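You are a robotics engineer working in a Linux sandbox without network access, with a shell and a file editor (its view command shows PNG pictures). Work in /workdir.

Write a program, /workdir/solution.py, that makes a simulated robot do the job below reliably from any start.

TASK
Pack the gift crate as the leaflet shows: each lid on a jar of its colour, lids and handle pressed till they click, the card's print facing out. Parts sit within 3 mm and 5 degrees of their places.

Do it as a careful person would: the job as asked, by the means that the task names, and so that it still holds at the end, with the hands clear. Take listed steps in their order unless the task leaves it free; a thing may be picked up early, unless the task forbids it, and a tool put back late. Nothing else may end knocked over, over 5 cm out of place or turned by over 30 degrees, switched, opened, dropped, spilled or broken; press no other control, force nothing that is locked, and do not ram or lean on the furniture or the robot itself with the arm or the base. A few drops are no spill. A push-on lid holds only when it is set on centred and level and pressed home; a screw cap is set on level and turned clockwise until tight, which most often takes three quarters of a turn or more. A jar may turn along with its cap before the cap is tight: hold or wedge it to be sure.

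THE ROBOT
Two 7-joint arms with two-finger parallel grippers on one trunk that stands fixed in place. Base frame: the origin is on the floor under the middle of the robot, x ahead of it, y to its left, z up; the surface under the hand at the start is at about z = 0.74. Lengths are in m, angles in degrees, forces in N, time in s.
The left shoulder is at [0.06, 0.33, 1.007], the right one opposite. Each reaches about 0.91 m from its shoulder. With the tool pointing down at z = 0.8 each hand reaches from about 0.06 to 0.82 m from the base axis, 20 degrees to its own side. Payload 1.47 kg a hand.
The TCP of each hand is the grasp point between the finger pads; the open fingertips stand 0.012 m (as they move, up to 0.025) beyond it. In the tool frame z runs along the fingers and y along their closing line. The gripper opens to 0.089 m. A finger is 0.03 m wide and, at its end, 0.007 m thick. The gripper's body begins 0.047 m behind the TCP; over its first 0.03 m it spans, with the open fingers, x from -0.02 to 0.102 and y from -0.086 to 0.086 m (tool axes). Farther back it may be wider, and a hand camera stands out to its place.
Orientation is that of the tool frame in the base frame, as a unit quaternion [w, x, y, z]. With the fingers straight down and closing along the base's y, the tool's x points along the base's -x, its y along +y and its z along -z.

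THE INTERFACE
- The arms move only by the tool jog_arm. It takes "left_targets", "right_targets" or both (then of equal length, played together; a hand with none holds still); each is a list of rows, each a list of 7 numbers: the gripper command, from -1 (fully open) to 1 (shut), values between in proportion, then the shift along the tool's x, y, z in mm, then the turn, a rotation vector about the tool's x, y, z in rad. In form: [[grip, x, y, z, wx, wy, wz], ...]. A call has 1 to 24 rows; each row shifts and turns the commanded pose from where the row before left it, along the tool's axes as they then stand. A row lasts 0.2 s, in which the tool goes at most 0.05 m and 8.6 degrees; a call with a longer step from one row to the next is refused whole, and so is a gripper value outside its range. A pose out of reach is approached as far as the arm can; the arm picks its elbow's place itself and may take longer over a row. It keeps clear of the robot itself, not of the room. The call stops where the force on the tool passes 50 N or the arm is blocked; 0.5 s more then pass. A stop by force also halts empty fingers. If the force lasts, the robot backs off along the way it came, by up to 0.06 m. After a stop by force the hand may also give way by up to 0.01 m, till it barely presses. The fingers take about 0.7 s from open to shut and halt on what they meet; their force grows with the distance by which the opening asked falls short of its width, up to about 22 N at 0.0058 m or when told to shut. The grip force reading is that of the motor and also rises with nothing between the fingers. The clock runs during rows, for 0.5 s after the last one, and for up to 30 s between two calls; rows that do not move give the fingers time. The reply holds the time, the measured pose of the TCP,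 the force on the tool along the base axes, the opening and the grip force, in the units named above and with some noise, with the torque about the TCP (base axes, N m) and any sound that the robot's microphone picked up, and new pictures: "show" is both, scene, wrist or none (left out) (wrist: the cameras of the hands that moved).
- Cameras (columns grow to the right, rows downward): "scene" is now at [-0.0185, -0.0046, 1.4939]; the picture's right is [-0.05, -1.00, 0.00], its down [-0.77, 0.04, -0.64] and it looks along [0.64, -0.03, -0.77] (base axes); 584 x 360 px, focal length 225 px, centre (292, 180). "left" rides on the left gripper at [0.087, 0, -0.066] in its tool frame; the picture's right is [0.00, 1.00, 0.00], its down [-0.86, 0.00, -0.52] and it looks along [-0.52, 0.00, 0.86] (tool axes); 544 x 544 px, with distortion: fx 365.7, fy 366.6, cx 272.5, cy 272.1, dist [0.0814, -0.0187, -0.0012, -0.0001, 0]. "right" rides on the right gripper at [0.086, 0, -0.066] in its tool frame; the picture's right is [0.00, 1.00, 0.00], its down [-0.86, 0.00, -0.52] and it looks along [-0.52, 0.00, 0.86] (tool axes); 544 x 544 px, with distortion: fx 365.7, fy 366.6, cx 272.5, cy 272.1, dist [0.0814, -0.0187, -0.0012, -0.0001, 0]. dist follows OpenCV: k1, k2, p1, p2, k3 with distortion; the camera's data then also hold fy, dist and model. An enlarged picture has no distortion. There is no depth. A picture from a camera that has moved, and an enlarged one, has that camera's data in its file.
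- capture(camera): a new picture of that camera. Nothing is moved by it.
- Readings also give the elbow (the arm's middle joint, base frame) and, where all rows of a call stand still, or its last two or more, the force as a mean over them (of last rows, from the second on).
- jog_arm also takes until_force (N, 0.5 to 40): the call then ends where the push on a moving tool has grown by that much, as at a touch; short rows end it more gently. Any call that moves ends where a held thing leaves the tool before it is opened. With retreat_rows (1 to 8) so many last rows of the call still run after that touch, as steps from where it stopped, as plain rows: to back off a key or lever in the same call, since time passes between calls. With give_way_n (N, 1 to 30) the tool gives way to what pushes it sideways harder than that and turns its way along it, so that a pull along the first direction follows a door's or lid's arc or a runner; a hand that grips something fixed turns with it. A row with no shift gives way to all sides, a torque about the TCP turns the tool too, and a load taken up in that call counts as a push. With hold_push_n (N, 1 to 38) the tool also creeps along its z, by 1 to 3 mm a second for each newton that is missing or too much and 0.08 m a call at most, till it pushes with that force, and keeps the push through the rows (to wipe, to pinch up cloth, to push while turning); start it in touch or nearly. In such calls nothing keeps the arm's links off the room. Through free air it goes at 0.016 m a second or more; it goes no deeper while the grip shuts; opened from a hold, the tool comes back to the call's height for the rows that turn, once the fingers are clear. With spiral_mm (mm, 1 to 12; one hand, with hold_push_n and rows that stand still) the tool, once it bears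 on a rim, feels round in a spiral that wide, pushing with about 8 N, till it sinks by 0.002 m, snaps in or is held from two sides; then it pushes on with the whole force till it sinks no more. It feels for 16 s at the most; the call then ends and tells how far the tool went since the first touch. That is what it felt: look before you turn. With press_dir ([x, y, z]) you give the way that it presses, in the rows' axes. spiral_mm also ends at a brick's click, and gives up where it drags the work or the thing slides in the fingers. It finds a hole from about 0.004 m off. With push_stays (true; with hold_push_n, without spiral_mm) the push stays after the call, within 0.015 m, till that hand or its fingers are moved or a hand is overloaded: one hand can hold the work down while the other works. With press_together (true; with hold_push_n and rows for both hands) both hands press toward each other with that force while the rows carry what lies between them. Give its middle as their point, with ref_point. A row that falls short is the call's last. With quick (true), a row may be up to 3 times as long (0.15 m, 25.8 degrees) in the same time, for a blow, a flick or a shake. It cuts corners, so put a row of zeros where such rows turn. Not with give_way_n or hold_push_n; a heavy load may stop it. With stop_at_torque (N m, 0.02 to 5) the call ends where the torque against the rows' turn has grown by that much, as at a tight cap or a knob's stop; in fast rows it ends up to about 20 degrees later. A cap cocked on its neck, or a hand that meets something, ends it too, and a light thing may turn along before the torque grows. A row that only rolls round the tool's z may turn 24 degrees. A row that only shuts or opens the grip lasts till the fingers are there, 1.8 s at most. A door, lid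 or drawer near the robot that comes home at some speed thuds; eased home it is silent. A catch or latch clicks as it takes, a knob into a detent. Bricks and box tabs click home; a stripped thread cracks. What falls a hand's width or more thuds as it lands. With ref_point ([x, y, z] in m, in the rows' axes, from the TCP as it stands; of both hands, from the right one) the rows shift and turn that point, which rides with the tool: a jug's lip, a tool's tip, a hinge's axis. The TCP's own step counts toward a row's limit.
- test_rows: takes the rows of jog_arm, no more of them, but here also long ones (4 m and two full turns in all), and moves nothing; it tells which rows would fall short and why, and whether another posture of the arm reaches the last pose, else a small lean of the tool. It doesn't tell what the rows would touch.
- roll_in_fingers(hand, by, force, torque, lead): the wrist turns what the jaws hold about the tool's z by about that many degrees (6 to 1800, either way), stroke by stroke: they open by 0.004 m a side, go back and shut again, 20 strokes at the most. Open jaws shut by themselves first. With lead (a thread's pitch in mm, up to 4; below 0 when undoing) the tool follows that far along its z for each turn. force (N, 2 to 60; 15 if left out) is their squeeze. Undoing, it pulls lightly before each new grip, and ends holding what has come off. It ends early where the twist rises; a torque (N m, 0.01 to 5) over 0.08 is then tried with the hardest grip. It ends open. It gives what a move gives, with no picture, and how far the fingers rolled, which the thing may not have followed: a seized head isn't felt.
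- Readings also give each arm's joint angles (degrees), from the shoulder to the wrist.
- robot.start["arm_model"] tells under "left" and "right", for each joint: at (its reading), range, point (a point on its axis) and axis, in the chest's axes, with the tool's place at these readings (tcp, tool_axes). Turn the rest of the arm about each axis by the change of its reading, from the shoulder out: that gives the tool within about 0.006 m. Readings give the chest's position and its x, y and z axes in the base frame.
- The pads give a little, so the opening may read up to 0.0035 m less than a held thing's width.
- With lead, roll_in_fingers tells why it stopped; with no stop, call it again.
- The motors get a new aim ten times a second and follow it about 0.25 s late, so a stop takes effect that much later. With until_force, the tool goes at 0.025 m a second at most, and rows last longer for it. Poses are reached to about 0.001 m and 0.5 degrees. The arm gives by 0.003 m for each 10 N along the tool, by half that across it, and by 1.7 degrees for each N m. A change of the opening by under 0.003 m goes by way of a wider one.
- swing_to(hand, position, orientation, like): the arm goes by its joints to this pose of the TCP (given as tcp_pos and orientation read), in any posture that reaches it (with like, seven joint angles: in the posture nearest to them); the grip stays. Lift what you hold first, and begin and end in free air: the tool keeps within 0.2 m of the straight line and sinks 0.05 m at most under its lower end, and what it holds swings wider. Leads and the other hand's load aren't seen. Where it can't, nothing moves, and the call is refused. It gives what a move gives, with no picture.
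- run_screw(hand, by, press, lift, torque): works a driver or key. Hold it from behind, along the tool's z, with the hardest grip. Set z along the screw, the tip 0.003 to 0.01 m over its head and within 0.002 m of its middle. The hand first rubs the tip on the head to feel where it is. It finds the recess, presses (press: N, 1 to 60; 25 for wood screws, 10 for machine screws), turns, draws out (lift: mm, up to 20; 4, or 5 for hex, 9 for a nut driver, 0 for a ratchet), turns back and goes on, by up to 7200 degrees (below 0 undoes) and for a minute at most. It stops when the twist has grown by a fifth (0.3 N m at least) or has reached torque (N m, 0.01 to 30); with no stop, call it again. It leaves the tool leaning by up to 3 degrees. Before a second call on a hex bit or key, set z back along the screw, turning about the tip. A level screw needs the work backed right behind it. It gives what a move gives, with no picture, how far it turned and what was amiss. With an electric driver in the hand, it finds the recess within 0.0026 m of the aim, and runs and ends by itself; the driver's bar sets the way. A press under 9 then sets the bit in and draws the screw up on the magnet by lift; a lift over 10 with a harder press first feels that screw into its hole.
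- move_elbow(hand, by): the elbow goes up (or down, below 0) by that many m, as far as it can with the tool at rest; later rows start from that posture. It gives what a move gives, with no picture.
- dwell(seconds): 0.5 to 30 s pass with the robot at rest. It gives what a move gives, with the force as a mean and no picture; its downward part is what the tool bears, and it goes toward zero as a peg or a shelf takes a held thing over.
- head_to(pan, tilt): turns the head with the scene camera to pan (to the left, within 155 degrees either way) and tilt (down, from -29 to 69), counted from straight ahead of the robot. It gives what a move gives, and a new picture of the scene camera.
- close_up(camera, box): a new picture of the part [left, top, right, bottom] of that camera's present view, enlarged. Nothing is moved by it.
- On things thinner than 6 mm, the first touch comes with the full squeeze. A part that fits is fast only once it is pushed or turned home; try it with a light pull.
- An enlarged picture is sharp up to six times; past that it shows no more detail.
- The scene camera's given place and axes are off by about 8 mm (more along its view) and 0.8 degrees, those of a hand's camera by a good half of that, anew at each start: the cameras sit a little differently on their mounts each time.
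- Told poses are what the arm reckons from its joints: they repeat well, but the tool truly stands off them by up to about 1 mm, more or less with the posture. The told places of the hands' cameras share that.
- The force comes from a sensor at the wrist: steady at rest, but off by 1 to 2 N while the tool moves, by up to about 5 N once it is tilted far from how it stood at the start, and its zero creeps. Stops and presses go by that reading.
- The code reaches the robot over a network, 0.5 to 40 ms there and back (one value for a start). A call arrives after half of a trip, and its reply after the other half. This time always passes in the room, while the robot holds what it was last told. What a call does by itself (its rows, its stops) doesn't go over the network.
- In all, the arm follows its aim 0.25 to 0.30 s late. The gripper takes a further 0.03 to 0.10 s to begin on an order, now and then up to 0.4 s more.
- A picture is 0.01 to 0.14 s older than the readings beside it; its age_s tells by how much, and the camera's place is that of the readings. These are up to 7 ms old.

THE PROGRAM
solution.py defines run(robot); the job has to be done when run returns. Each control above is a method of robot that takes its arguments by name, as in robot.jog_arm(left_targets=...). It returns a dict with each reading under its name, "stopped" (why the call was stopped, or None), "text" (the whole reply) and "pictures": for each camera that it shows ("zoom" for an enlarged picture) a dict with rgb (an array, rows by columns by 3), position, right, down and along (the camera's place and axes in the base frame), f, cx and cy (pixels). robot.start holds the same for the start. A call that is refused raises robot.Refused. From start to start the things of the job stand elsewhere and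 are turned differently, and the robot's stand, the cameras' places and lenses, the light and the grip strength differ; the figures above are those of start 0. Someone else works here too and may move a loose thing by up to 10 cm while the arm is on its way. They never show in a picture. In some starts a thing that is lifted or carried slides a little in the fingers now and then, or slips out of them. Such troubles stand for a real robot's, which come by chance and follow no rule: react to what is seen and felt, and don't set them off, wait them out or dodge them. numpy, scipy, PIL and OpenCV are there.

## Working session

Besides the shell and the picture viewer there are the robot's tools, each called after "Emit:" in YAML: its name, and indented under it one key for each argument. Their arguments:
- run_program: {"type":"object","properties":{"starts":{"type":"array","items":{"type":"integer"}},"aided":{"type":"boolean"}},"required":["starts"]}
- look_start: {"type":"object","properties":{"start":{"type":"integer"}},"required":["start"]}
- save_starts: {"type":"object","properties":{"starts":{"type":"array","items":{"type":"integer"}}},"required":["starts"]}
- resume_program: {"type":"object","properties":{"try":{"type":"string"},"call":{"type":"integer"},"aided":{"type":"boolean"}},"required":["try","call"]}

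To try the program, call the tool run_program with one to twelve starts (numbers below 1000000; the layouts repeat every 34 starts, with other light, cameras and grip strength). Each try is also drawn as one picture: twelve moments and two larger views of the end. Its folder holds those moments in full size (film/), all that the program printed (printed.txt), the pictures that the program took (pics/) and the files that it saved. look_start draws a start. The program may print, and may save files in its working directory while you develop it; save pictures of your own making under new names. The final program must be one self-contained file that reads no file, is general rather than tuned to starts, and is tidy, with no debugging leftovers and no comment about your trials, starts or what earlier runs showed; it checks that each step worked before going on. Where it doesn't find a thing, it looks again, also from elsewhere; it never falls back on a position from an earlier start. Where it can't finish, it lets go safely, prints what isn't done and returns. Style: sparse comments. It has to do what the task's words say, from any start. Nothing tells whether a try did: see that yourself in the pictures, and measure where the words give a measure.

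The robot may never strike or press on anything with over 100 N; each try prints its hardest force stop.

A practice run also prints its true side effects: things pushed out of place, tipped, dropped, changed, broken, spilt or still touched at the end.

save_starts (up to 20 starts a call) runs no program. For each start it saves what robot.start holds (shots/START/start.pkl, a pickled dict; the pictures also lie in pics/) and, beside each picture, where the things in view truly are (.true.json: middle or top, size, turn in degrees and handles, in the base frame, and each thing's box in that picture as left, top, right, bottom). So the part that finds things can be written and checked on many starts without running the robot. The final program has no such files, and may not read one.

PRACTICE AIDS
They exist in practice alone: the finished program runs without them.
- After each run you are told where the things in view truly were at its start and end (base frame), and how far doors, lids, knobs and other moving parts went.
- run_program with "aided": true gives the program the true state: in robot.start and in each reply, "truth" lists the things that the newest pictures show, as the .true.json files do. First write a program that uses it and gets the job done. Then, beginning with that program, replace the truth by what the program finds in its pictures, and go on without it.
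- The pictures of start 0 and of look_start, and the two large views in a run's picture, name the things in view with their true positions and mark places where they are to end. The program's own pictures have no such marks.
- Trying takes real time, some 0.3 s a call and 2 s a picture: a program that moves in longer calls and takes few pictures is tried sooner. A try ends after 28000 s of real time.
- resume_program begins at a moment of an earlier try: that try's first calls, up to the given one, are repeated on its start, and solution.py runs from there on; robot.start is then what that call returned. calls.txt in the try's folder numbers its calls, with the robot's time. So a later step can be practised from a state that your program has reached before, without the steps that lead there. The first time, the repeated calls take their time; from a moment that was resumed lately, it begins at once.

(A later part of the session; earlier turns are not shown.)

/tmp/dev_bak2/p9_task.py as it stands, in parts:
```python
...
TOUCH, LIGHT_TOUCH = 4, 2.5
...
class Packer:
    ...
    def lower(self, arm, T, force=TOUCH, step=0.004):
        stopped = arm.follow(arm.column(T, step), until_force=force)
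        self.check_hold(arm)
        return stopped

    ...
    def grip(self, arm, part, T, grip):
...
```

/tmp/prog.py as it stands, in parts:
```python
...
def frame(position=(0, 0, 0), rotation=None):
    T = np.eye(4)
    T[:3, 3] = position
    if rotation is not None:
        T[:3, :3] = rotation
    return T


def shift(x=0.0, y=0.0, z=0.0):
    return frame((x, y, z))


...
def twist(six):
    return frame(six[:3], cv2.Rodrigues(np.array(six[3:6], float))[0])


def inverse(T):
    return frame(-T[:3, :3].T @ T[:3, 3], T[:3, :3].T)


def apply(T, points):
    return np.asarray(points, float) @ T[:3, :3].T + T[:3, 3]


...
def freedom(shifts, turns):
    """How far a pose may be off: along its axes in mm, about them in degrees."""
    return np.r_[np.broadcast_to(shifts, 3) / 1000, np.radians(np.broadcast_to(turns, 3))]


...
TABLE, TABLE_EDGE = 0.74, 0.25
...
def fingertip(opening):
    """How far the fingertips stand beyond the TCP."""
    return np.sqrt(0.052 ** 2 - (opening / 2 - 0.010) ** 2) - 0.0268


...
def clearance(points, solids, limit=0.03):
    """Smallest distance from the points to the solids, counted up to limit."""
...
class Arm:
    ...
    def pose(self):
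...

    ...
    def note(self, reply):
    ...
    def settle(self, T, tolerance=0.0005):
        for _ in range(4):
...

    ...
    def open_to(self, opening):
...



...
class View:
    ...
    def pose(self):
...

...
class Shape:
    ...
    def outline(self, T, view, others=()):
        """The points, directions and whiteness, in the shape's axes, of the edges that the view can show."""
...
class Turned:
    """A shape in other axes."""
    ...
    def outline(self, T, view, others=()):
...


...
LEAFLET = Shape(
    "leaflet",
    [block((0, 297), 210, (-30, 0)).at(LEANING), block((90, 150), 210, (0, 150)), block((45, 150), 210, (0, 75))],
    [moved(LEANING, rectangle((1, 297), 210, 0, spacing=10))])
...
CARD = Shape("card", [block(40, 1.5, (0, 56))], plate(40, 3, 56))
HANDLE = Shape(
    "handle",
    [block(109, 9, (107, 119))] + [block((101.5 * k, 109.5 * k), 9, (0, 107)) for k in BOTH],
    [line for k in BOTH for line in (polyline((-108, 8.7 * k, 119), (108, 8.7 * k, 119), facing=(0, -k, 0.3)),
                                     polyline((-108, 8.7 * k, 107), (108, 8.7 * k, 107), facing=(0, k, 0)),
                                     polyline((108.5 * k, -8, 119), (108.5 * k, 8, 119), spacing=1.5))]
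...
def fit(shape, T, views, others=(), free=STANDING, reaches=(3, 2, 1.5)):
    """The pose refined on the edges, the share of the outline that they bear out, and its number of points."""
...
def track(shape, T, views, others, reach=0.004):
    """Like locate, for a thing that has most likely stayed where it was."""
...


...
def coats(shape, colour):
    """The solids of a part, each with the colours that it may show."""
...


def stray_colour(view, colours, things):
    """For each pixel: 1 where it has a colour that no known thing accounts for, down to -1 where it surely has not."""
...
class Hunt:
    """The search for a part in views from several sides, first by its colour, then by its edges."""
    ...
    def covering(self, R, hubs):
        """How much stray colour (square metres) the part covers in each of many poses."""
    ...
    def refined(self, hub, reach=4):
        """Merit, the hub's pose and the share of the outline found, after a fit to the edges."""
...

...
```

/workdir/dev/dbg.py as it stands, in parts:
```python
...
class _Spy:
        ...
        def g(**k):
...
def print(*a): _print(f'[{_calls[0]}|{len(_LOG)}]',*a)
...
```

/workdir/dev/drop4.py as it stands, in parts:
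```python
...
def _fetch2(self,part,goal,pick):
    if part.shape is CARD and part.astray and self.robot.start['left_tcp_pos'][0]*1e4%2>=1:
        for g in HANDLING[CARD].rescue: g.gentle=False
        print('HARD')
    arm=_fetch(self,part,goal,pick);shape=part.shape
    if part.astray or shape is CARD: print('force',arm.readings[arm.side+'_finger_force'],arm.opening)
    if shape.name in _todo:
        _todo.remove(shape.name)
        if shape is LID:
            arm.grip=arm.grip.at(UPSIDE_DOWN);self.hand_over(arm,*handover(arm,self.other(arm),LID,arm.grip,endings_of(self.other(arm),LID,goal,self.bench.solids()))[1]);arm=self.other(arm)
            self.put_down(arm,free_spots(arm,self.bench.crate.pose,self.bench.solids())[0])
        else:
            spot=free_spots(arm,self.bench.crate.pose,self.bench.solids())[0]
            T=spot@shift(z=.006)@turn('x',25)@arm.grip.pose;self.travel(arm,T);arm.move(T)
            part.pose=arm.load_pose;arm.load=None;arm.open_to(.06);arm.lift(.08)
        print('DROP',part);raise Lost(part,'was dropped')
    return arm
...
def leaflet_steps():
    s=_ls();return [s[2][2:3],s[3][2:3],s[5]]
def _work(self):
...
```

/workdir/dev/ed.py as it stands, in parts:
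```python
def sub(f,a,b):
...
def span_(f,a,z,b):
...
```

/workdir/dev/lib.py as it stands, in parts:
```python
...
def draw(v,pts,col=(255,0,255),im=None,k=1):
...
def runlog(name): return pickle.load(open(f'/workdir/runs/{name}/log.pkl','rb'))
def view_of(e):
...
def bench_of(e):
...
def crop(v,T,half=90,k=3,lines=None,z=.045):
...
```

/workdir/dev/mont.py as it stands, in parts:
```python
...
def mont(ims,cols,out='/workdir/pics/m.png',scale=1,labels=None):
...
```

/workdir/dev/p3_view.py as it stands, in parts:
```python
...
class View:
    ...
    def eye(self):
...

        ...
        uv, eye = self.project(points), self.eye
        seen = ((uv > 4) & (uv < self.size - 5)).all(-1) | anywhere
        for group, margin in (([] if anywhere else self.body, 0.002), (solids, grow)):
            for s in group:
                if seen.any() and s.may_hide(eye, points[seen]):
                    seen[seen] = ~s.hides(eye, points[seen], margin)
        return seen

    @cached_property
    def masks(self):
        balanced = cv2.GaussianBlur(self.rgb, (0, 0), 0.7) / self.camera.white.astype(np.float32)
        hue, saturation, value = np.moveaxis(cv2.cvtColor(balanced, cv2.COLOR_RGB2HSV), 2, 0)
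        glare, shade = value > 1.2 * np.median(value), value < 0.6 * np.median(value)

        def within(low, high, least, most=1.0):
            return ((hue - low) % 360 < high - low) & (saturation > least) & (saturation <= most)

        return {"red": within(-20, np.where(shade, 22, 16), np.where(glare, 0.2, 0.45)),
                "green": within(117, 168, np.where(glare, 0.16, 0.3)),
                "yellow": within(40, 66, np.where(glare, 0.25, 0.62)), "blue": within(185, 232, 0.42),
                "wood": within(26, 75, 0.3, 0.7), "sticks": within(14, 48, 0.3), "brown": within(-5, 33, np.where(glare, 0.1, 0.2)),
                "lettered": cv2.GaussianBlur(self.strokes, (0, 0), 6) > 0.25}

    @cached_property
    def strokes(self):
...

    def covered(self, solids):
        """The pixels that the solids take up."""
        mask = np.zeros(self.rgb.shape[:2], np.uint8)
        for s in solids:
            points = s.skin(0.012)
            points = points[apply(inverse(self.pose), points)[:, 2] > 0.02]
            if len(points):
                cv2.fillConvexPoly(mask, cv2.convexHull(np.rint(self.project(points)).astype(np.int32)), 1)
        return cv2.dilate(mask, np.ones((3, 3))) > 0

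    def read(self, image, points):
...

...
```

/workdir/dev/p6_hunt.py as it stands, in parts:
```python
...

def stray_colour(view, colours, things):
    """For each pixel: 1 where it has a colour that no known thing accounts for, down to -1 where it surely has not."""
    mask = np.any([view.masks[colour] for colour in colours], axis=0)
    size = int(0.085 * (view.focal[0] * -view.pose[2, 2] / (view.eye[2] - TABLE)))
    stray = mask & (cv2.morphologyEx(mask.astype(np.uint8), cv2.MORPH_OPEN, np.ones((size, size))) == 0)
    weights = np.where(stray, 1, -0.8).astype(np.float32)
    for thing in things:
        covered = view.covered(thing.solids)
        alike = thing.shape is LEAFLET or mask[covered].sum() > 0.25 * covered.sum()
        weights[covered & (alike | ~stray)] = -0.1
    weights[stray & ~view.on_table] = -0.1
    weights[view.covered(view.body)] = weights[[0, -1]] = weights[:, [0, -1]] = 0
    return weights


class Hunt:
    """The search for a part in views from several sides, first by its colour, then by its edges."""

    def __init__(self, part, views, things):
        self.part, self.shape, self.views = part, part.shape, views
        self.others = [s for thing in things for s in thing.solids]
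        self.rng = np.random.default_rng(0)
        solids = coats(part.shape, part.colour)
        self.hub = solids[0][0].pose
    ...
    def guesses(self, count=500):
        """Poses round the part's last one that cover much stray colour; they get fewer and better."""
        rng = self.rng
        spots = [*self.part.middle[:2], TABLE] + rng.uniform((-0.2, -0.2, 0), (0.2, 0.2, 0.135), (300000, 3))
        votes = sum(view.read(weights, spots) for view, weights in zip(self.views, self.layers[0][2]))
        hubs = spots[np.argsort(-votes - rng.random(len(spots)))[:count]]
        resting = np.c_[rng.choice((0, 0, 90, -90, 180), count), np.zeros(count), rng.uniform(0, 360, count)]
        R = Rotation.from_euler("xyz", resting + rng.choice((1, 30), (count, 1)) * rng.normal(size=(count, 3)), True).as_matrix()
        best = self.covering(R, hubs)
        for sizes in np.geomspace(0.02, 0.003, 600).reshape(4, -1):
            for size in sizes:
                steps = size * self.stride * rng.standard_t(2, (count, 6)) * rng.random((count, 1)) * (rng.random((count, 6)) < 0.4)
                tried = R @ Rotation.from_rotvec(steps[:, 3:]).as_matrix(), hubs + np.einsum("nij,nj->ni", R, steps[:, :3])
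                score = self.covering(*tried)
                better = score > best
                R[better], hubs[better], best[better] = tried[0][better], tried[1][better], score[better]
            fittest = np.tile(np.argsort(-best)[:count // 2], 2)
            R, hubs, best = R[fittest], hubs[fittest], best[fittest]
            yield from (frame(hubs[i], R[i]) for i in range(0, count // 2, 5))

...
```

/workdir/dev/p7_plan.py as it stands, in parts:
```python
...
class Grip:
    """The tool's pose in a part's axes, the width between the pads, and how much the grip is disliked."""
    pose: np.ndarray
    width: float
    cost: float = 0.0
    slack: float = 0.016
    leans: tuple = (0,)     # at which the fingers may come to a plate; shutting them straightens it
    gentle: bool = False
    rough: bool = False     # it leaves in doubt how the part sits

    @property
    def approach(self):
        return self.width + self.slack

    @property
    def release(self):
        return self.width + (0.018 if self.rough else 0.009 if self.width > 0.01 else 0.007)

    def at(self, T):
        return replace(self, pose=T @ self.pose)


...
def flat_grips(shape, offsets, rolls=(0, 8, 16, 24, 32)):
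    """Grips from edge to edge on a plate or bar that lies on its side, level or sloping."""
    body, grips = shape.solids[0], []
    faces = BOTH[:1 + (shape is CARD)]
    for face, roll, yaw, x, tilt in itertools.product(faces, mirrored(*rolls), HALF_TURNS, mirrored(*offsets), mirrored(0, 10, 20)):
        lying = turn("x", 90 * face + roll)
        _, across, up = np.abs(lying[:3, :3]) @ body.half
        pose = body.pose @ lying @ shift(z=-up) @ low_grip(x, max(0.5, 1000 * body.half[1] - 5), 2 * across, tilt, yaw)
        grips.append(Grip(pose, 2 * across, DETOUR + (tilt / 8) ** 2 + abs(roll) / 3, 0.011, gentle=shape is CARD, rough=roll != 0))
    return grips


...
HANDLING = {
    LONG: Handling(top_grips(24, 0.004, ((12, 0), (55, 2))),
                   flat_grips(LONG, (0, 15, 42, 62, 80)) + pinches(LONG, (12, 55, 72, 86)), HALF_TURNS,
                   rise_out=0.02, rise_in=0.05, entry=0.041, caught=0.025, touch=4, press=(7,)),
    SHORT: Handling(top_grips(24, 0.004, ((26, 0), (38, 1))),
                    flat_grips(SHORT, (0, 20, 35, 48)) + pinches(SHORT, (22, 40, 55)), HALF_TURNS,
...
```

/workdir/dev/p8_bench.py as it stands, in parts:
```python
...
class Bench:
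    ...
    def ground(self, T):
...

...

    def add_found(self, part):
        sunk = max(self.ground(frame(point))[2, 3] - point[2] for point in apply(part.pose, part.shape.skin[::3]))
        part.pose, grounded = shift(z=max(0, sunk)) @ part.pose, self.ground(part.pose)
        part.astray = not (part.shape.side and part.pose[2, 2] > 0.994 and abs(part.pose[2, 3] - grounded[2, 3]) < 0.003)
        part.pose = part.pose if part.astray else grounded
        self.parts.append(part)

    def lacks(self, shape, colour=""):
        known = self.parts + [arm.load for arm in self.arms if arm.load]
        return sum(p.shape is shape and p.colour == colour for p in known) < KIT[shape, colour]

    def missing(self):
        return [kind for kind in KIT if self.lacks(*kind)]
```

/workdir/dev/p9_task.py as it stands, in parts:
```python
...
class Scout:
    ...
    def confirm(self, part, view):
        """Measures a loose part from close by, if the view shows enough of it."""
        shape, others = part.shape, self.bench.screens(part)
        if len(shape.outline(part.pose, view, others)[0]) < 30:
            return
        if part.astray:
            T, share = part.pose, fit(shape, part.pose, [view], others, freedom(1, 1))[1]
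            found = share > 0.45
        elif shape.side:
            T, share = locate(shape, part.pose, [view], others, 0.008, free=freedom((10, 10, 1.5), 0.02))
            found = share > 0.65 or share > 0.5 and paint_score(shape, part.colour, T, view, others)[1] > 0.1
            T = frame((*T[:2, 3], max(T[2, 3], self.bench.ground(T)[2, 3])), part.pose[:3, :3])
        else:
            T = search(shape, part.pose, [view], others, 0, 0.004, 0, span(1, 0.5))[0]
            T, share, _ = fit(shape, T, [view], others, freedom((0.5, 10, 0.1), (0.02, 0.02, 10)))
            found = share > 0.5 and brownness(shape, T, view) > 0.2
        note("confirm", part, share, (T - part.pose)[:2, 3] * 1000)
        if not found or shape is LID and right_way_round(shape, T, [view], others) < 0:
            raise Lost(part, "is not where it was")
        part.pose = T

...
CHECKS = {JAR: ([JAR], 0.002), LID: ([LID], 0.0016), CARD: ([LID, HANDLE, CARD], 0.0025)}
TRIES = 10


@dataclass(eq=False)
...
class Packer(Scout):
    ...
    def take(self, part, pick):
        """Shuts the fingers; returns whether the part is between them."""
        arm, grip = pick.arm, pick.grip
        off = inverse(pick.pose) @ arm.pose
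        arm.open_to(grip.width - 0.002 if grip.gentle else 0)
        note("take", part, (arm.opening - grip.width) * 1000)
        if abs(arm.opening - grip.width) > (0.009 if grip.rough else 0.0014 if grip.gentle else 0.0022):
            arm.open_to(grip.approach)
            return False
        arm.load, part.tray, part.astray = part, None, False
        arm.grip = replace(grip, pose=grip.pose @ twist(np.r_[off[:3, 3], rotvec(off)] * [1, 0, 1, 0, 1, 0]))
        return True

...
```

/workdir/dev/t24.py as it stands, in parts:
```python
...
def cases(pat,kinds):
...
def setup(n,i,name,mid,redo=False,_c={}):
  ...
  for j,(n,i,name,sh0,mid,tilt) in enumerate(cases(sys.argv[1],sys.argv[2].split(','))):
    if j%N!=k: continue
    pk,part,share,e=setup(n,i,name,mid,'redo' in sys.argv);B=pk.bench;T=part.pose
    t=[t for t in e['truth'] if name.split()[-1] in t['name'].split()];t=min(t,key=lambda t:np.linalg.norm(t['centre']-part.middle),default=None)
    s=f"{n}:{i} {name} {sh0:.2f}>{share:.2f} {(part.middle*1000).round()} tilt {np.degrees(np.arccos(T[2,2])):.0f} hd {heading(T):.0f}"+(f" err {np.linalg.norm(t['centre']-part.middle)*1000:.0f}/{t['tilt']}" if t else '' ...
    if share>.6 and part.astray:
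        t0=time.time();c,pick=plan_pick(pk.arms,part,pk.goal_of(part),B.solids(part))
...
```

Emit:
run_program:
  starts: [6,8]
  aided: true

```text
start 6: the program ran to its end; ended at 1103 s after 507 calls; force stops 0; side effects: none; picture: runs/025_start6/film.png
truly, at the start (base frame, m): gift crate middle [0.59, -0.06, 0.764], turned -90.0 degrees; long divider middle [0.728, 0.22, 0.766], turned -90.0 degrees; short divider middle [0.654, 0.22, 0.766], turned 0.0 degrees; short divider middle [0.691, 0.22, 0.766], turned 0.0 degrees; chilli jar middle [0.806, 0.276, 0.782], turned -110.0 degrees; chilli jar middle [0.402, 0.158, 0.782], turned -117.0 degrees; celery jar middle [0.391, 0.281, 0.782], turned 73.0 degrees; celery jar middle [0.727, -0.006, 0.782], turned 156.0 degrees; cheese jar middle [0.594, 0.3, 0.786], turned 30.0 degrees; cheese jar middle [0.415, 0.041, 0.782], turned -78.0 degrees; gift card middle [0.732, -0.304, 0.774], turned -90.0 degrees; red lid middle [0.393, -0.31, 0.746], turned -178.0 degrees; red lid middle [0.678, -0.326, 0.75], turned -59.0 degrees; green lid middle [0.811, -0.314, 0.746], turned 173.0 degrees; green lid middle [0.56, -0.343, 0.75], turned 35.0 degrees; yellow lid middle [0.42, -0.208, 0.746], turned -172.0 degrees
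truly, at the end (base frame, m): gift crate middle [0.59, -0.06, 0.764], turned -90.0 degrees; long divider middle [0.728, 0.22, 0.766], turned -90.0 degrees; short divider middle [0.654, 0.22, 0.766], turned 0.0 degrees; short divider middle [0.691, 0.22, 0.766], turned 0.0 degrees; chilli jar middle [0.806, 0.276, 0.782], turned -110.0 degrees; chilli jar middle [0.402, 0.158, 0.782], turned -117.0 degrees; celery jar middle [0.563, -0.06, 0.789], turned 132.0 degrees; celery jar middle [0.727, -0.006, 0.782], turned 156.0 degrees; cheese jar middle [0.594, 0.3, 0.786], turned 30.0 degrees; cheese jar middle [0.415, 0.041, 0.782], turned -78.0 degrees; gift card middle [0.328, -0.131, 0.741], turned -2.0 degrees; red lid middle [0.393, -0.31, 0.746], turned -178.0 degrees; red lid middle [0.678, -0.326, 0.75], turned -59.0 degrees; green lid middle [0.811, -0.314, 0.746], turned 173.0 degrees; green lid middle [0.563, -0.06, 0.829], turned -120.0 degrees; yellow lid middle [0.42, -0.208, 0.746], turned -172.0 degrees
130|17] Trying again: the green lid was dropped.
[144|20] hunt green lid 0.9 [316.9 239.1 746.2] 179.7
[168|22] hand_over green lid
[221|25] force 25.1 0.0028
[225|25] DROP card
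[225|25] Trying again: the card was dropped.
[239|28] hunt card 0.88 [ 326.  -126.9  741.7] 90.6
[246|28]   missing [] [('gift card', [0.328, -0.128, 0.741], 90)]
[246|28] HARD
[258|30] confirm card 0.5 [0. 0.]
[265|30] take card -56.0
[266|30] Trying again: the card was not between the fingers.
[279|33] hunt card 0.9 [ 325.2 -128.6  742.1] 88.6
[286|33]   missing [] [('gift card', [0.328, -0.131, 0.741], 90)]
[286|33] HARD
[290|34] confirm card 0.27 [0. 0.]
[290|34] Trying again: the card is not where it was.
[303|37] hunt card 0.85 [ 325.7 -130.2  742. ] 92.9
[310|37]   missing [] [('gift card', [0.328, -0.131, 0.741], 90)]
[310|37] HARD
[313|38] confirm card 0.61 [0. 0.]
[323|39] confirm card 0.38 [0. 0.]
[323|39] Trying again: the card is not where it was.
[336|42] hunt card 0.88 [ 325.3 -130.1  742.6] 93.0
[343|42]   missing [] [('gift card', [0.328, -0.131, 0.741], 90)]
[343|42] HARD
[347|43] confirm card 0.53 [0. 0.]
[357|44] confirm card 0.36 [0. 0.]
[357|44] Trying again: the card is not where it was.
[370|47] hunt card 0.9 [ 325.3 -129.9  742.1] 92.7
[377|47]   missing [] [('gift card', [0.328, -0.131, 0.741], 90)]
[377|47] HARD
[381|48] confirm card 0.58 [0. 0.]
[391|49] confirm card 0.38 [0. 0.]
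[391|49] Trying again: the card is not where it was.
[404|52] hunt card 0.86 [ 326.5 -130.4  741.5] 92.9
[411|52]   missing [] [('gift card', [0.328, -0.131, 0.741], 90)]
[411|52] HARD
[422|54] confirm card 0.34 [0. 0.]
[422|54] Trying again: the card is not where it was.
[435|57] hunt card 0.85 [ 325.4 -129.2  740.9] 87.4
[442|57]   missing [] [('gift card', [0.328, -0.131, 0.741], 90)]
[442|57] HARD
[446|58] confirm card 0.45 [0. 0.]
[446|58] Trying again: the card is not where it was.
[459|61] hunt card 0.86 [ 325.4 -129.6  742. ] 92.1
[466|61]   missing [] [('gift card', [0.328, -0.131, 0.741], 90)]
[466|61] HARD
[469|62] confirm card 0.56 [0. 0.]
[479|63] confirm card 0.19 [0. 0.]
[479|63] Trying again: the card is not where it was.
[492|66] hunt card 0.88 [ 325.  -129.4  740.9] 88.0
[499|66]   missing [] [('gift card', [0.328, -0.131, 0.741], 90)]
[499|66] HARD
[503|67] confirm card 0.45 [0. 0.]
[503|67] Trying again: the card is not where it was.
[503|67] FAILED card too many tries
[506|67] Not packed: card.
[507|67] FINAL 16 worst 425.2 13 out
[507|67] calls 507 cpu 382

start 8: the program ran to its end; ended at 2523 s after 993 calls; force stops 0; side effects: none; picture: runs/025_start8/film.png
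truly, at the start (base frame, m): gift crate middle [0.59, -0.01, 0.764], turned -90.0 degrees; long divider middle [0.728, 0.27, 0.766], turned -90.0 degrees; short divider middle [0.654, 0.27, 0.766], turned 0.0 degrees; short divider middle [0.691, 0.27, 0.766], turned 0.0 degrees; chilli jar middle [0.866, 0.332, 0.782], turned -59.0 degrees; chilli jar middle [0.512, 0.19, 0.786], turned -10.0 degrees; celery jar middle [0.413, 0.286, 0.782], turned 62.0 degrees; celery jar middle [0.713, 0.088, 0.782], turned 80.0 degrees; cheese jar middle [0.603, 0.204, 0.786], turned -1.0 degrees; cheese jar middle [0.409, 0.12, 0.782], turned -40.0 degrees; gift card middle [0.732, -0.254, 0.774], turned -90.0 degrees; red lid middle [0.552, -0.325, 0.75], turned -13.0 degrees; red lid middle [0.724, -0.015, 0.746], turned 43.0 degrees; green lid middle [0.555, -0.444, 0.746], turned -44.0 degrees; green lid middle [0.546, -0.206, 0.75], turned 61.0 degrees; yellow lid middle [0.307, -0.226, 0.746], turned -146.0 degrees
truly, at the end (base frame, m): gift crate middle [0.59, -0.01, 0.764], turned -90.0 degrees; long divider middle [0.728, 0.27, 0.766], turned -90.0 degrees; short divider middle [0.654, 0.27, 0.766], turned 0.0 degrees; short divider middle [0.691, 0.27, 0.766], turned 0.0 degrees; chilli jar middle [0.866, 0.332, 0.782], turned -59.0 degrees; chilli jar middle [0.512, 0.19, 0.786], turned -10.0 degrees; celery jar middle [0.564, -0.01, 0.789], turned 122.0 degrees; celery jar middle [0.713, 0.088, 0.782], turned 80.0 degrees; cheese jar middle [0.603, 0.204, 0.786], turned -1.0 degrees; cheese jar middle [0.409, 0.12, 0.782], turned -40.0 degrees; gift card middle [0.371, -0.536, 0.741], turned 39.0 degrees; red lid middle [0.552, -0.325, 0.75], turned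 -13.0 degrees; red lid middle [0.724, -0.015, 0.746], turned 43.0 degrees; green lid middle [0.555, -0.444, 0.746], turned -44.0 degrees; green lid middle [0.564, -0.01, 0.829], turned -103.0 degrees; yellow lid middle [0.307, -0.226, 0.746], turned -146.0 degrees
rying again: the card slipped out of the fingers.
[504|61] hunt card 0.67 [ 318.3 -685.   763.6] 87.4
[514|64] hunt card 0.52 [ 301.6 -709.4  768.4] 83.7
[524|67] hunt card 0.48 [ 296.9 -714.4  746.5] 95.0
[578|78] hunt card 0.66 [ 320.2 -686.9  765.3] 86.7
[588|81] hunt card 0.5 [ 391.9 -666.3  747.7] 94.2
[598|84] hunt card 0.49 [ 345.3 -682.8  758.1] 86.4
[607|87] hunt card 0.45 [ 716.8 -457.1  790.4] 75.3
[617|90] hunt card 0.47 [ 771.3 -509.1  777.2] 138.1
[627|93] hunt card 0.42 [ 796.6 -568.   759.3] 76.1
[637|96] hunt card 0.91 [ 371.6 -536.   741.5] 88.8
[647|99] hunt card 0.44 [ 376.7 -673.1  761.7] 101.6
[657|102] hunt card 0.49 [ 382.6 -744.1  755.4] 73.0
[667|105] hunt card 0.45 [ 782.3 -576.9  770.2] 95.5
[677|108] hunt card 0.85 [ 646.9 -979.1  797.5] 90.7
[687|111] hunt card 0.65 [ 523.5 -920.1  760.6] 123.0
[687|111]   missing [] [('gift card', [0.371, -0.536, 0.741], 90)]
[690|112] confirm card 0.25 [0. 0.]
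[690|112] Trying again: the card is not where it was.
[704|115] hunt card 0.71 [ 545.9 -909.9  768.5] 141.4
[714|118] hunt card 0.66 [ 410.2 -774.5  755.9] 89.9
[724|121] hunt card 0.59 [ 411.  -771.4  740.7] 88.7
[777|132] hunt card 0.69 [ 472.9 -913.8  763.3] 143.2
[787|135] hunt card 0.58 [ 396.3 -780.4  745.4] 80.2
[797|138] hunt card 0.54 [ 322.2 -739.5  753.5] 88.6
[807|141] hunt card 0.61 [ 316.2 -683.5  761.7] 92.2
[817|144] hunt card 0.59 [ 309.8 -681.7  747. ] 95.3
[827|147] hunt card 0.5 [ 347.3 -684.2  757.2] 74.2
[836|150] hunt card 0.42 [ 768.  -459.3  799.9] 60.7
[846|153] hunt card 0.47 [ 784.  -504.4  773.9] 138.8
[855|156] hunt card 0.48 [ 763.9 -541.   773.4] 41.8
[866|159] hunt card 0.59 [ 308.3 -678.9  739.2] 87.6
[876|162] hunt card 0.44 [ 382.8 -735.5  763.5] 93.1
[886|165] hunt card 0.52 [ 322.2 -735.8  749.6] 90.6
[886|165]   missing [('card', '')] [('gift card', [0.371, -0.536, 0.741], 90)]
[886|165] Trying again: no card is in sight and in reach.
[940|176] hunt card 0.71 [ 503.7 -905.5  774.7] 142.5
[950|179] hunt card 0.63 [ 396.7 -779.9  743.6] 84.0
[960|182] hunt card 0.5 [ 323.2 -739.2  756.4] 89.6
[969|185] hunt card 0.56 [ 730.6 -405.7  967.9] 7.4
[979|188] hunt card 0.57 [ 800.6 -506.5  774.6] 68.9
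[989|191] hunt card 1.0 [ 836.  -826.3  801. ] 45.9
[989|191]   missing [] [('gift card', [0.371, -0.536, 0.741], 90)]
[989|191] Trying again: no card is in sight and in reach.
[989|191] FAILED card too many tries
[992|191] Not packed: card.
[993|191] FINAL 16 worst 548.8 14 out
[993|191] calls 993 cpu 1024
```

```bash
cd /workdir/dev; head -40 ../runs/025_start8/printed.txt | cut -c1-200; cat > t32.py <<'E'
from t24 import *
ims=[];lab=[]
L=runlog('025_start6')
for i in (25,26,27,28,29,33,38,62):
    e=L[i];v=view_of(e);B=bench_of(L[28 if i<30 else i]);c=[p for p in B.parts if p.shape is CARD][0]
    ims.append(crop(v,c.pose@frame(CARD.middle),130,1,CARD.outline(c.pose,v)[0]-CARD.middle,0));lab.append(f"{i} {e['tag']}")
ims=[cv2.resize(m,None,fx=1.6,fy=1.6) for m in ims]
mont(ims,4,labels=lab)
E
python t32.py
```

```text
[98|15] hand_over green lid
[107|15] load lid 0.67 [ 6.1 -0.  -5.5] 0.12
[123|16] put_down green lid
[126|16] load lid 0.7 [-1.3  0.  -5. ] 0.48
[133|17] DROP green lid
[133|17] Trying again: the green lid was dropped.
[147|20] hunt green lid 0.69 [317.4 199.3 746.7] 176.9
[157|23] hunt green lid 0.81 [317.2 199.3 746.5] 178.6
[164|23]   missing [] [('green lid', [0.317, 0.199, 0.746], 180)]
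[183|25] hand_over green lid
[236|28] force 24.4 0.003
[241|28] DROP card
[241|28] Trying again: the card was dropped.
[256|31] hunt card 0.99 [ 349.4 -370.7  742. ] 91.8
[263|31]   missing [] [('gift card', [0.35, -0.371, 0.741], 90)]
[280|33] take card -2.0
[281|33] Trying again: the card was not between the fingers.
[296|36] hunt card 0.94 [ 349.9 -368.   741.7] 91.8
[303|36]   missing [] [('gift card', [0.35, -0.368, 0.741], 90)]
[320|38] take card -2.0
[321|38] Trying again: the card was not between the fingers.
[336|41] hunt card 0.99 [ 350.1 -366.5  741.5] 91.3
[343|41]   missing [] [('gift card', [0.35, -0.366, 0.741], 90)]
[361|43] take card -1.6
[362|43] Trying again: the card was not between the fingers.
[377|46] hunt card 0.99 [ 350.1 -365.6  742. ] 91.4
[384|46]   missing [] [('gift card', [0.35, -0.366, 0.741], 90)]
[401|48] take card -1.6
[402|48] Trying again: the card was not between the fingers.
[417|51] hunt card 0.96 [ 350.2 -364.3  741.8] 91.1
[424|51]   missing [] [('gift card', [0.35, -0.364, 0.741], 90)]
[443|53] take card -2.0
[444|53] Trying again: the card was not between the fingers.
[459|56] hunt card 0.97 [ 350.1 -363.1  742. ] 89.2
[466|56]   missing [] [('gift card', [0.35, -0.364, 0.741], 90)]
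[486|58] force 3.8 0.0555
[486|58] hand_over card
[489|58]   SLIP 905.9 taken at (898.0, [0.365, -0.3634, 0.7632]) now [0.3897, -0.5316, 1.0206] in ['<lambda>', 'advance', '_w', 'hand_over']
[489|58] Trying again: the card slipped out of the fingers.
[504|61] hunt card 0.67 [ 318.3 -685.   763.6] 87.4
```

View /workdir/pics/m.png

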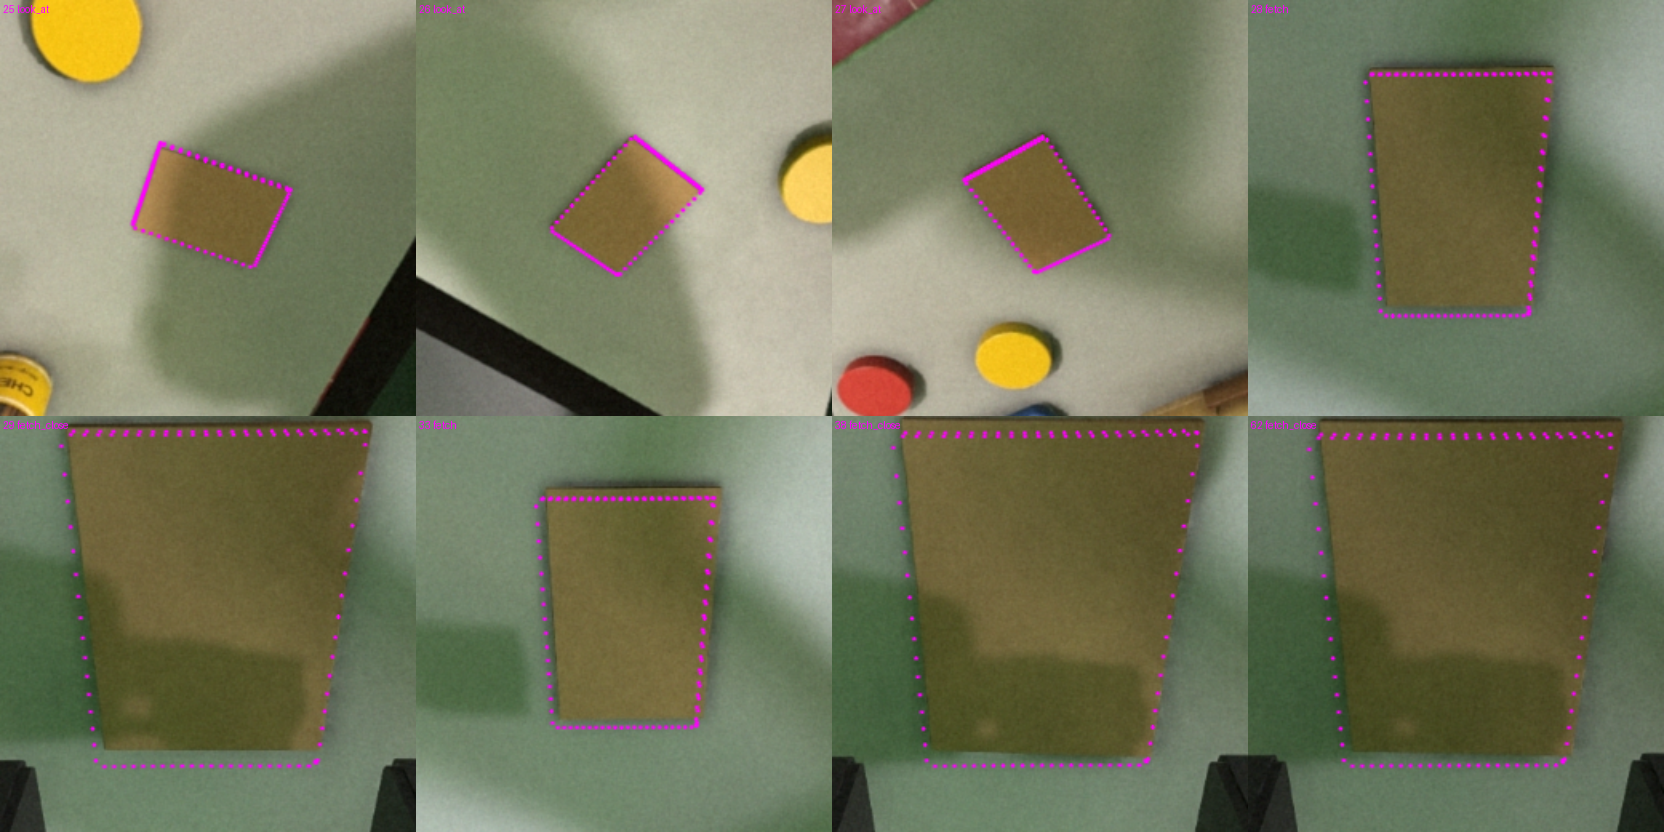

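```bash
cd /workdir/dev; cat > t32.py <<'E'
from t24 import *
ims=[];lab=[]
L=runlog('025_start8')
for i in (58,59,60,96,97,98):
    e=L[i];v=view_of(e);B=bench_of(e);ims.append(v.rgb);lab.append(f"{i} {e['tag']}")
    w=stray_colour(v,coats(CARD,'')[0][1],B.things);ims.append(np.dstack([(w+1)*127]*3));lab.append('')
mont(ims,4,labels=lab,scale=.75)
E
python t32.py
```

```text
(no output)
```

View /workdir/pics/m.png

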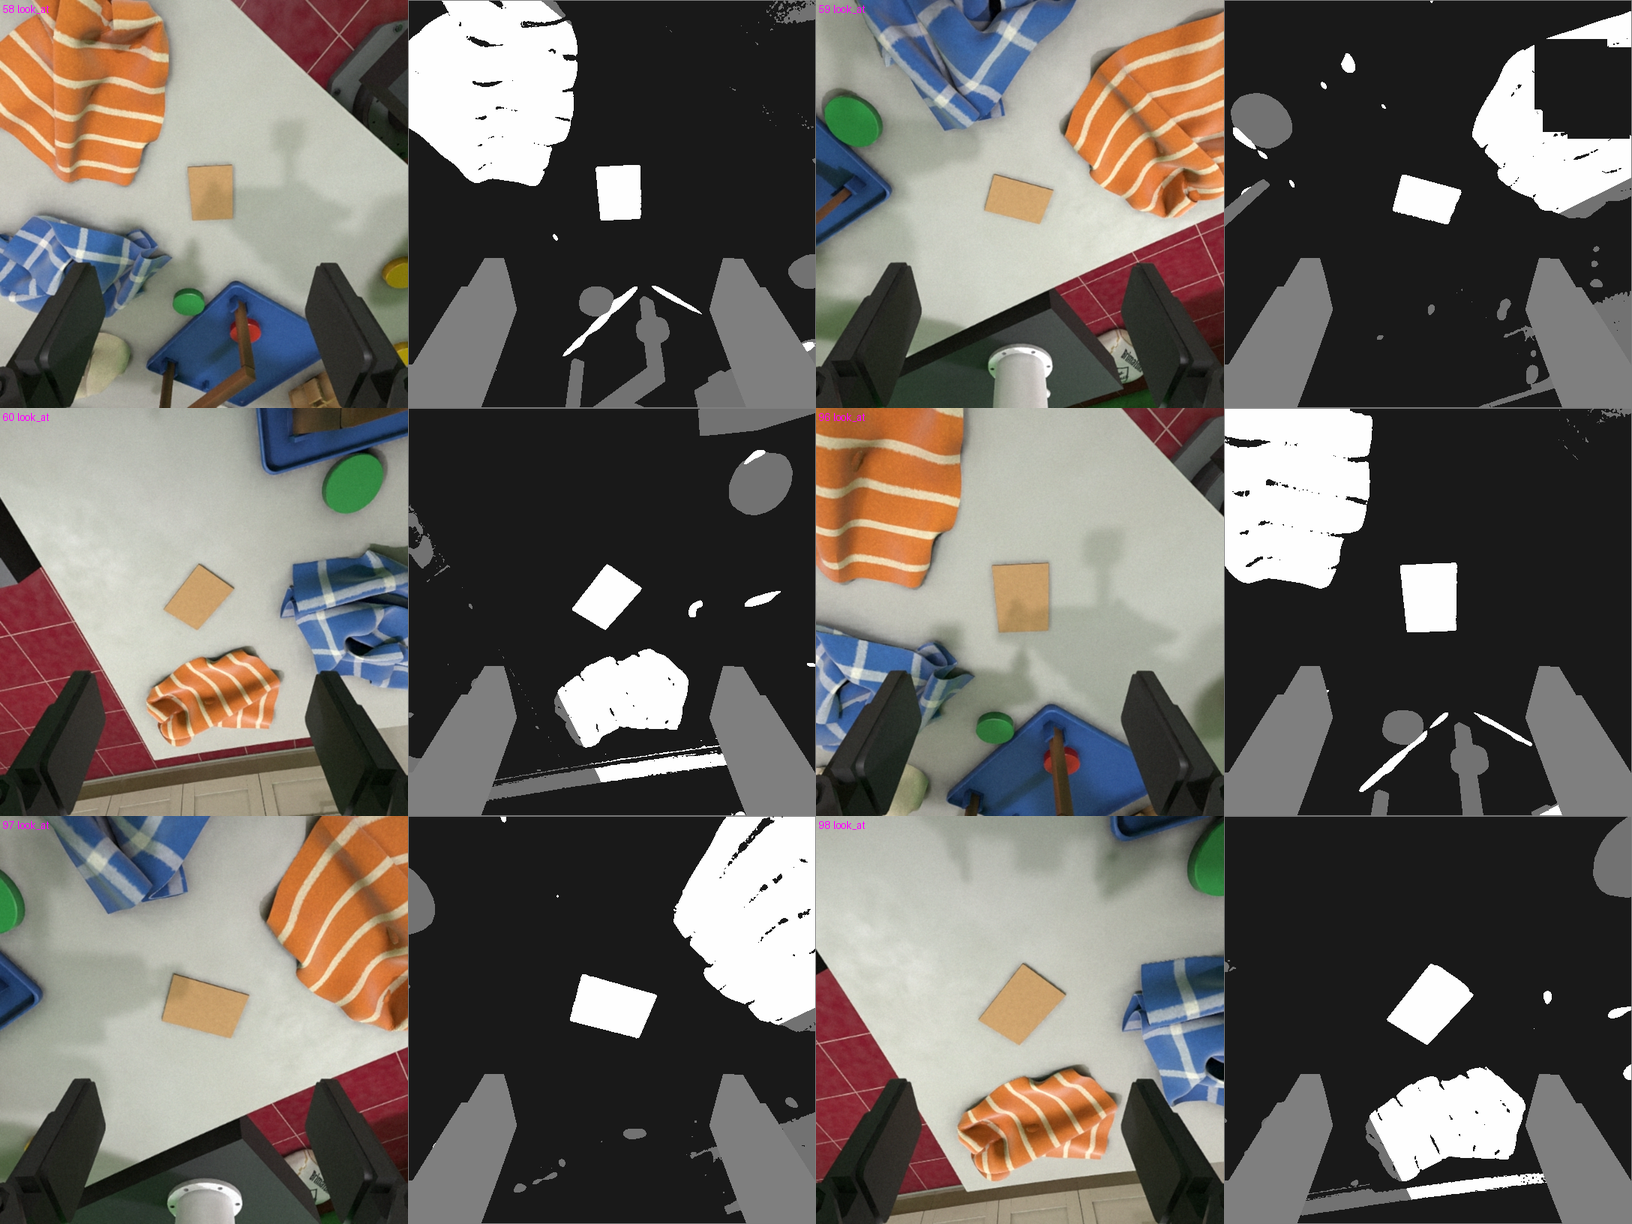

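```bash
cd /workdir/dev; cat > _e.py <<'E'
from ed import *
span_('p3_view.py','''    @cached_property
    def on_table(self):''','    def covered(','''    @cached_property
    def footprints(self):
        """The area of table that each pixel takes in; 0 where it looks past the near edge."""
        u, v = np.meshgrid(*[(np.arange(n) - c) / f for n, c, f in zip(self.size, self.centre, self.focal)])
        x, _, z = np.moveaxis(np.stack([u, v, np.ones_like(u)], -1) @ self.pose[:3, :3].T, -1, 0)
        height, down = self.eye[2] - TABLE, np.maximum(-z, 0.2)
        return (self.eye[0] + x * height / down > TABLE_EDGE) * height ** 2 / (np.prod(self.focal) * down ** 3)

''')
span_('p6_hunt.py','def stray_colour(','class Hunt','''def stray_colour(view, colours, things):
    """For each pixel: 1 where it has a colour that no known thing accounts for, down to -1 where it surely has not."""
    mask = np.any([view.masks[colour] for colour in colours], axis=0)
    weights = np.where(mask, 1, -0.8).astype(np.float32)
    for thing in things:
        covered = view.covered(thing.solids)
        alike = thing.shape is LEAFLET or mask[covered].sum() > 0.25 * covered.sum()
        weights[covered & (alike | ~mask)] = -0.1
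    weights[mask & (view.footprints == 0)] = -0.1
    blobs = cv2.connectedComponents((weights > 0).astype(np.uint8))[1]
    too_large = np.bincount(blobs.ravel(), view.footprints.ravel()) > 0.018
    weights[(weights > 0) & too_large[blobs]] = -0.1
    weights[view.covered(view.body)] = weights[[0, -1]] = weights[:, [0, -1]] = 0
    return weights


''')
sub('p6_hunt.py','''        hubs = spots[np.argsort(-votes - rng.random(len(spots)))[:count]]''','''        hubs = spots[np.argsort(3 * np.linalg.norm(spots - self.part.middle, axis=1) - votes - rng.random(len(spots)))[:count]]''')
span_('p8_bench.py','    def add_found(','    def lacks(','''    def add_found(self, part):
        """Lists a part that was hunted for; one that lies nearly flat on the ground is taken to do so."""
        skin, axis = apply(part.pose, part.shape.skin), part.pose[:3, 2 if part.shape.side else 1]
        floor = np.array([self.ground(frame(point))[2, 3] for point in skin])
        flatten = frame(part.middle) @ twist([0, 0, 0, *np.cross(axis * np.sign(axis[2]), (0, 0, 1))]) @ frame(-part.middle)
        flatten = shift(z=(floor - apply(flatten, skin)[:, 2]).max()) @ flatten
        flat = np.abs(apply(flatten, skin) - skin).max() < 0.0035
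        part.pose = (flatten if flat else shift(z=max(0, (floor - skin[:, 2]).max()))) @ part.pose
        part.astray = not (flat and part.shape.side and axis[2] > 0)
        self.parts.append(part)

''')
sub('p9_task.py','''            T, share = part.pose, fit(shape, part.pose, [view], others, freedom(1, 1))[1]
            found = share > 0.45
''','''            lying = frame(-part.middle) @ part.pose
            T, share = track(Turned(shape, lying), frame(part.middle), [view], others, 0.005)
            T, found = T @ lying, share > 0.4
''')
sub('p7_plan.py','''    gentle: bool = False
''','''    shallow: bool = False   # the fingertips have to come right down to what the part lies on
''')
sub('p7_plan.py','gentle=shape is CARD, rough','shallow=shape is not HANDLE, rough')
sub('p9_task.py','''        arm.open_to(grip.width - 0.002 if grip.gentle else 0)
''','''        if grip.shallow:
            growth = fingertip(grip.width) - fingertip(grip.approach)
            touched = arm.lower(shift(z=-growth - 0.002) @ pick.pose, LIGHT_TOUCH, 0.0007)
            arm.settle(shift(z=growth - 0.0005) @ arm.pose if touched else pick.pose)
            note("shallow", bool(touched), (arm.pose[2, 3] - pick.pose[2, 3]) * 1000)
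        off = inverse(pick.pose) @ arm.pose
        arm.open_to(grip.width - 0.003 if grip.shallow and part.shape is CARD and GENTLE else 0)
''')
sub('p9_task.py','''        arm, grip = pick.arm, pick.grip
        off = inverse(pick.pose) @ arm.pose
''','''        arm, grip = pick.arm, pick.grip
''')
sub('p9_task.py','(0.009 if grip.rough else 0.0014 if grip.gentle else 0.0022)','(0.009 if grip.rough else 0.0022)')
sub('p9_task.py','TRIES = 10\n','TRIES = 10\nGENTLE = True\n')
sub('drop4.py',"        for g in HANDLING[CARD].rescue: g.gentle=False\n","        globals()['GENTLE']=False\n")
sub('drop4.py',"return [s[2][2:3],s[3][2:3],s[5]]","return [s[5]]")
E
python _e.py; python - <<'E'
import re
s=open('/workdir/dev/t24.py').read()
s=s.replace("    if share>.6 and part.astray:","    if share>.6 and part.astray and 'noplan' not in sys.argv:")
s=s.replace("    if j%N!=k: continue\n","    if j%N!=k or (n=='025_start8' and i not in (20,23,31,36,61,96,99)) or (n=='025_start6' and i>33) or (n=='024_start6' and i>28) or (n=='023_start71' and i>52): continue\n")
open('/workdir/dev/t24.py','w').write(s)
E
(timeout 570 python t24.py '02[1-5]_*' divider,card,handle,jar,lid 0 2 redo noplan > /tmp/a0.txt 2>&1 &) ; timeout 570 python t24.py '02[1-5]_*' divider,card,handle,jar,lid 1 2 redo noplan > /tmp/a1.txt 2>&1; sleep 8; cat /tmp/a0.txt /tmp/a1.txt | sort | sed 's/_start/_/; s/divider//; s/ hd [-0-9]*//'
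```

```text
  s=f"{n}:{i} {name} {sh0:.2f}>{share:.2f} {(part.middle*1000).round()} tilt {np.degrees(np.arccos(T[2,2])):.0f}{heading(T):.0f}"+(f" err {np.linalg.norm(t['centre']-part.middle)*1000:.0f}/{t['tilt']}" if t else '')
/workdir/dev/t24.py:27: RuntimeWarning: invalid value encountered in arccos
021_15:16 short  0.87>0.83 [677. 311. 763.] tilt 93 err 2/90
021_15:22 short  0.92>0.91 [656. 320. 766.] tilt 179 err 2/0
021_15:34 short  0.92>0.93 [681. 310. 762.] tilt 90 err 1/90
021_15:86 short  0.84>0.82 [ 388. -318.  742.] tilt 90 err 0/90
021_36:33 red jar 0.84>0.84 [429. 140. 783.] tilt 0 err 1/0
021_36:36 red jar 0.75>0.75 [430. 140. 783.] tilt 0 err 1/0
021_42:27 yellow jar 0.92>0.92 [591. 261. 787.] tilt 0 err 1/0
021_42:42 red jar 0.93>0.93 [831. 314. 783.] tilt 0 err 1/0
021_43:18 short  0.92>0.93 [654. 232. 767.] tilt 0 err 1/0
021_43:42 red jar 0.82>0.82 [705. -11. 783.] tilt nan err 1/0
021_43:77 card 0.96>0.96 [ 732. -313.  775.] tilt 0 err 1/0
022_70:14 long  0.49>0.00 [826. 173. 750.] tilt 105 err 4/111
022_70:25 long  0.83>0.74 [827. 176. 753.] tilt 112 err 1/111
022_71:21 short  0.91>0.91 [725. 225. 755.] tilt 89 err 1/90
022_71:45 red jar 0.99>0.99 [543. 263. 771.] tilt 91 err 2/91
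022_71:48 red jar 0.97>0.96 [543. 263. 770.] tilt 91 err 1/91
022_71:60 red jar 0.93>0.93 [395.  97. 766.] tilt 91 err 1/91
022_71:72 yellow lid 0.75>0.76 [ 354. -206.  747.] tilt 2 err 3/0
022_71:77 yellow lid 0.97>0.97 [ 641. -530.  746.] tilt 0 err 286/0
022_71:82 yellow lid 0.95>0.94 [ 641. -531.  746.] tilt 0 err 286/0
022_71:87 yellow lid 0.95>0.94 [ 641. -530.  746.] tilt 0 err 286/0
022_71:92 yellow lid 0.93>0.94 [ 641. -531.  746.] tilt 0 err 287/0
022_71:97 yellow lid 0.95>0.94 [ 641. -531.  746.] tilt 0 err 287/0
022_74:109 handle 0.95>0.95 [ 628. -362.  783.] tilt 90
022_74:118 card 0.92>0.94 [ 691. -250.  746.] tilt 90 err 1/90
022_74:17 short  0.89>0.89 [663. 224. 762.] tilt 93 err 2/90
022_74:30 yellow jar 0.97>0.98 [490.  66. 766.] tilt 90 err 2/90
022_74:33 yellow jar 0.98>0.98 [490.  66. 766.] tilt 90 err 2/90
022_74:48 red jar 0.92>0.92 [316. 147. 766.] tilt 90 err 2/90
022_74:68 yellow lid 0.90>0.91 [ 476. -149.  746.] tilt 0 err 1/0
022_74:78 green lid 0.92>0.91 [ 535. -365.  750.] tilt 0 err 0/0
022_75:15 long  0.76>0.76 [767. 229. 748.] tilt 107 err 1/112
022_76:14 long  0.94>0.94 [717. 258. 764.] tilt 0 err 1/0
022_76:25 short  0.92>0.93 [626. 272. 763.] tilt 27 err 1/27
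022_76:35 yellow jar 0.94>0.95 [470.  27. 766.] tilt 90 err 1/90
022_76:38 yellow jar 0.95>0.95 [470.  26. 766.] tilt 90 err 1/90
022_76:54 red jar 0.39>0.00 [316. 509. 852.] tilt 1 err 120/91
022_76:65 red jar 0.35>0.00 [337. 494. 850.] tilt 1 err 134/91
022_76:68 red jar 0.47>0.29 [ 350. -600.  806.] tilt 66 err 565/0
022_76:71 red jar 0.38>0.25 [ 457. -596.  826.] tilt 141 err 531/0
022_76:74 red jar 0.04>0.23 [721.  10. 788.] tilt 18 err 78/0
022_76:91 red jar 0.80>0.00 [624.  34. 767.] tilt 88 err 29/0
022_76:94 red jar 0.84>0.00 [627.  52. 793.] tilt 7 err 4/0
022_81:15 long  0.92>0.92 [728. 202. 766.] tilt 0 err 1/0
022_81:24 short  0.87>0.87 [681. 211. 764.] tilt 10 err 0/11
023_70:14 long  0.87>0.88 [796. 182. 762.] tilt 93 err 0/90
023_70:17 long  0.84>0.84 [789. 205. 762.] tilt 65 err 0/64
023_70:20 long  0.87>0.86 [790. 209. 762.] tilt 64 err 0/64
023_70:24 long  0.85>0.85 [789. 212. 762.] tilt 65 err 1/64
```

```bash
cd /workdir/dev; cat > t33.py <<'E'
from t24 import *
ims=[];lab=[]
for a in sys.argv[1:]:
    n,i=a.split(':');i=int(i);c=[c for c in cases(n,['']) if c[1]==i][0];pk,part,share,e=setup(n,c[1],c[2],c[4]);L=runlog(n);B=pk.bench;B.parts.remove(part)
    V=[view_of(x) for x in L[i-3:i]];H=Hunt(part,V,B.things);hub=part.pose@H.hub
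    print(a,'area',H.covering(hub[None,:3,:3],hub[None,:3,3]),'clear',clearance(apply(part.pose,part.shape.skin),H.others),H.refined(hub)[::2])
    for v,w in zip(V,H.layers[0][2]):
        ims.append(draw(v,apply(part.pose,part.shape.outline(part.pose,v)[0])));ims.append(np.dstack([(w+1)*127]*3))
mont(ims,6,scale=.55)
E
python t33.py 022_start70:14 022_start76:94 022_start76:54
```

```text
022_start70:14 area [0.0113] clear -0.012063660887351245 (np.float64(0.0), np.float64(0.7529880478087649))
022_start76:94 area [0.0017] clear -0.005419023919585568 (np.float64(0.0), np.float64(0.025))
022_start76:54 area [0.] clear 0.03 (np.float32(0.0), np.float64(0.0))
```

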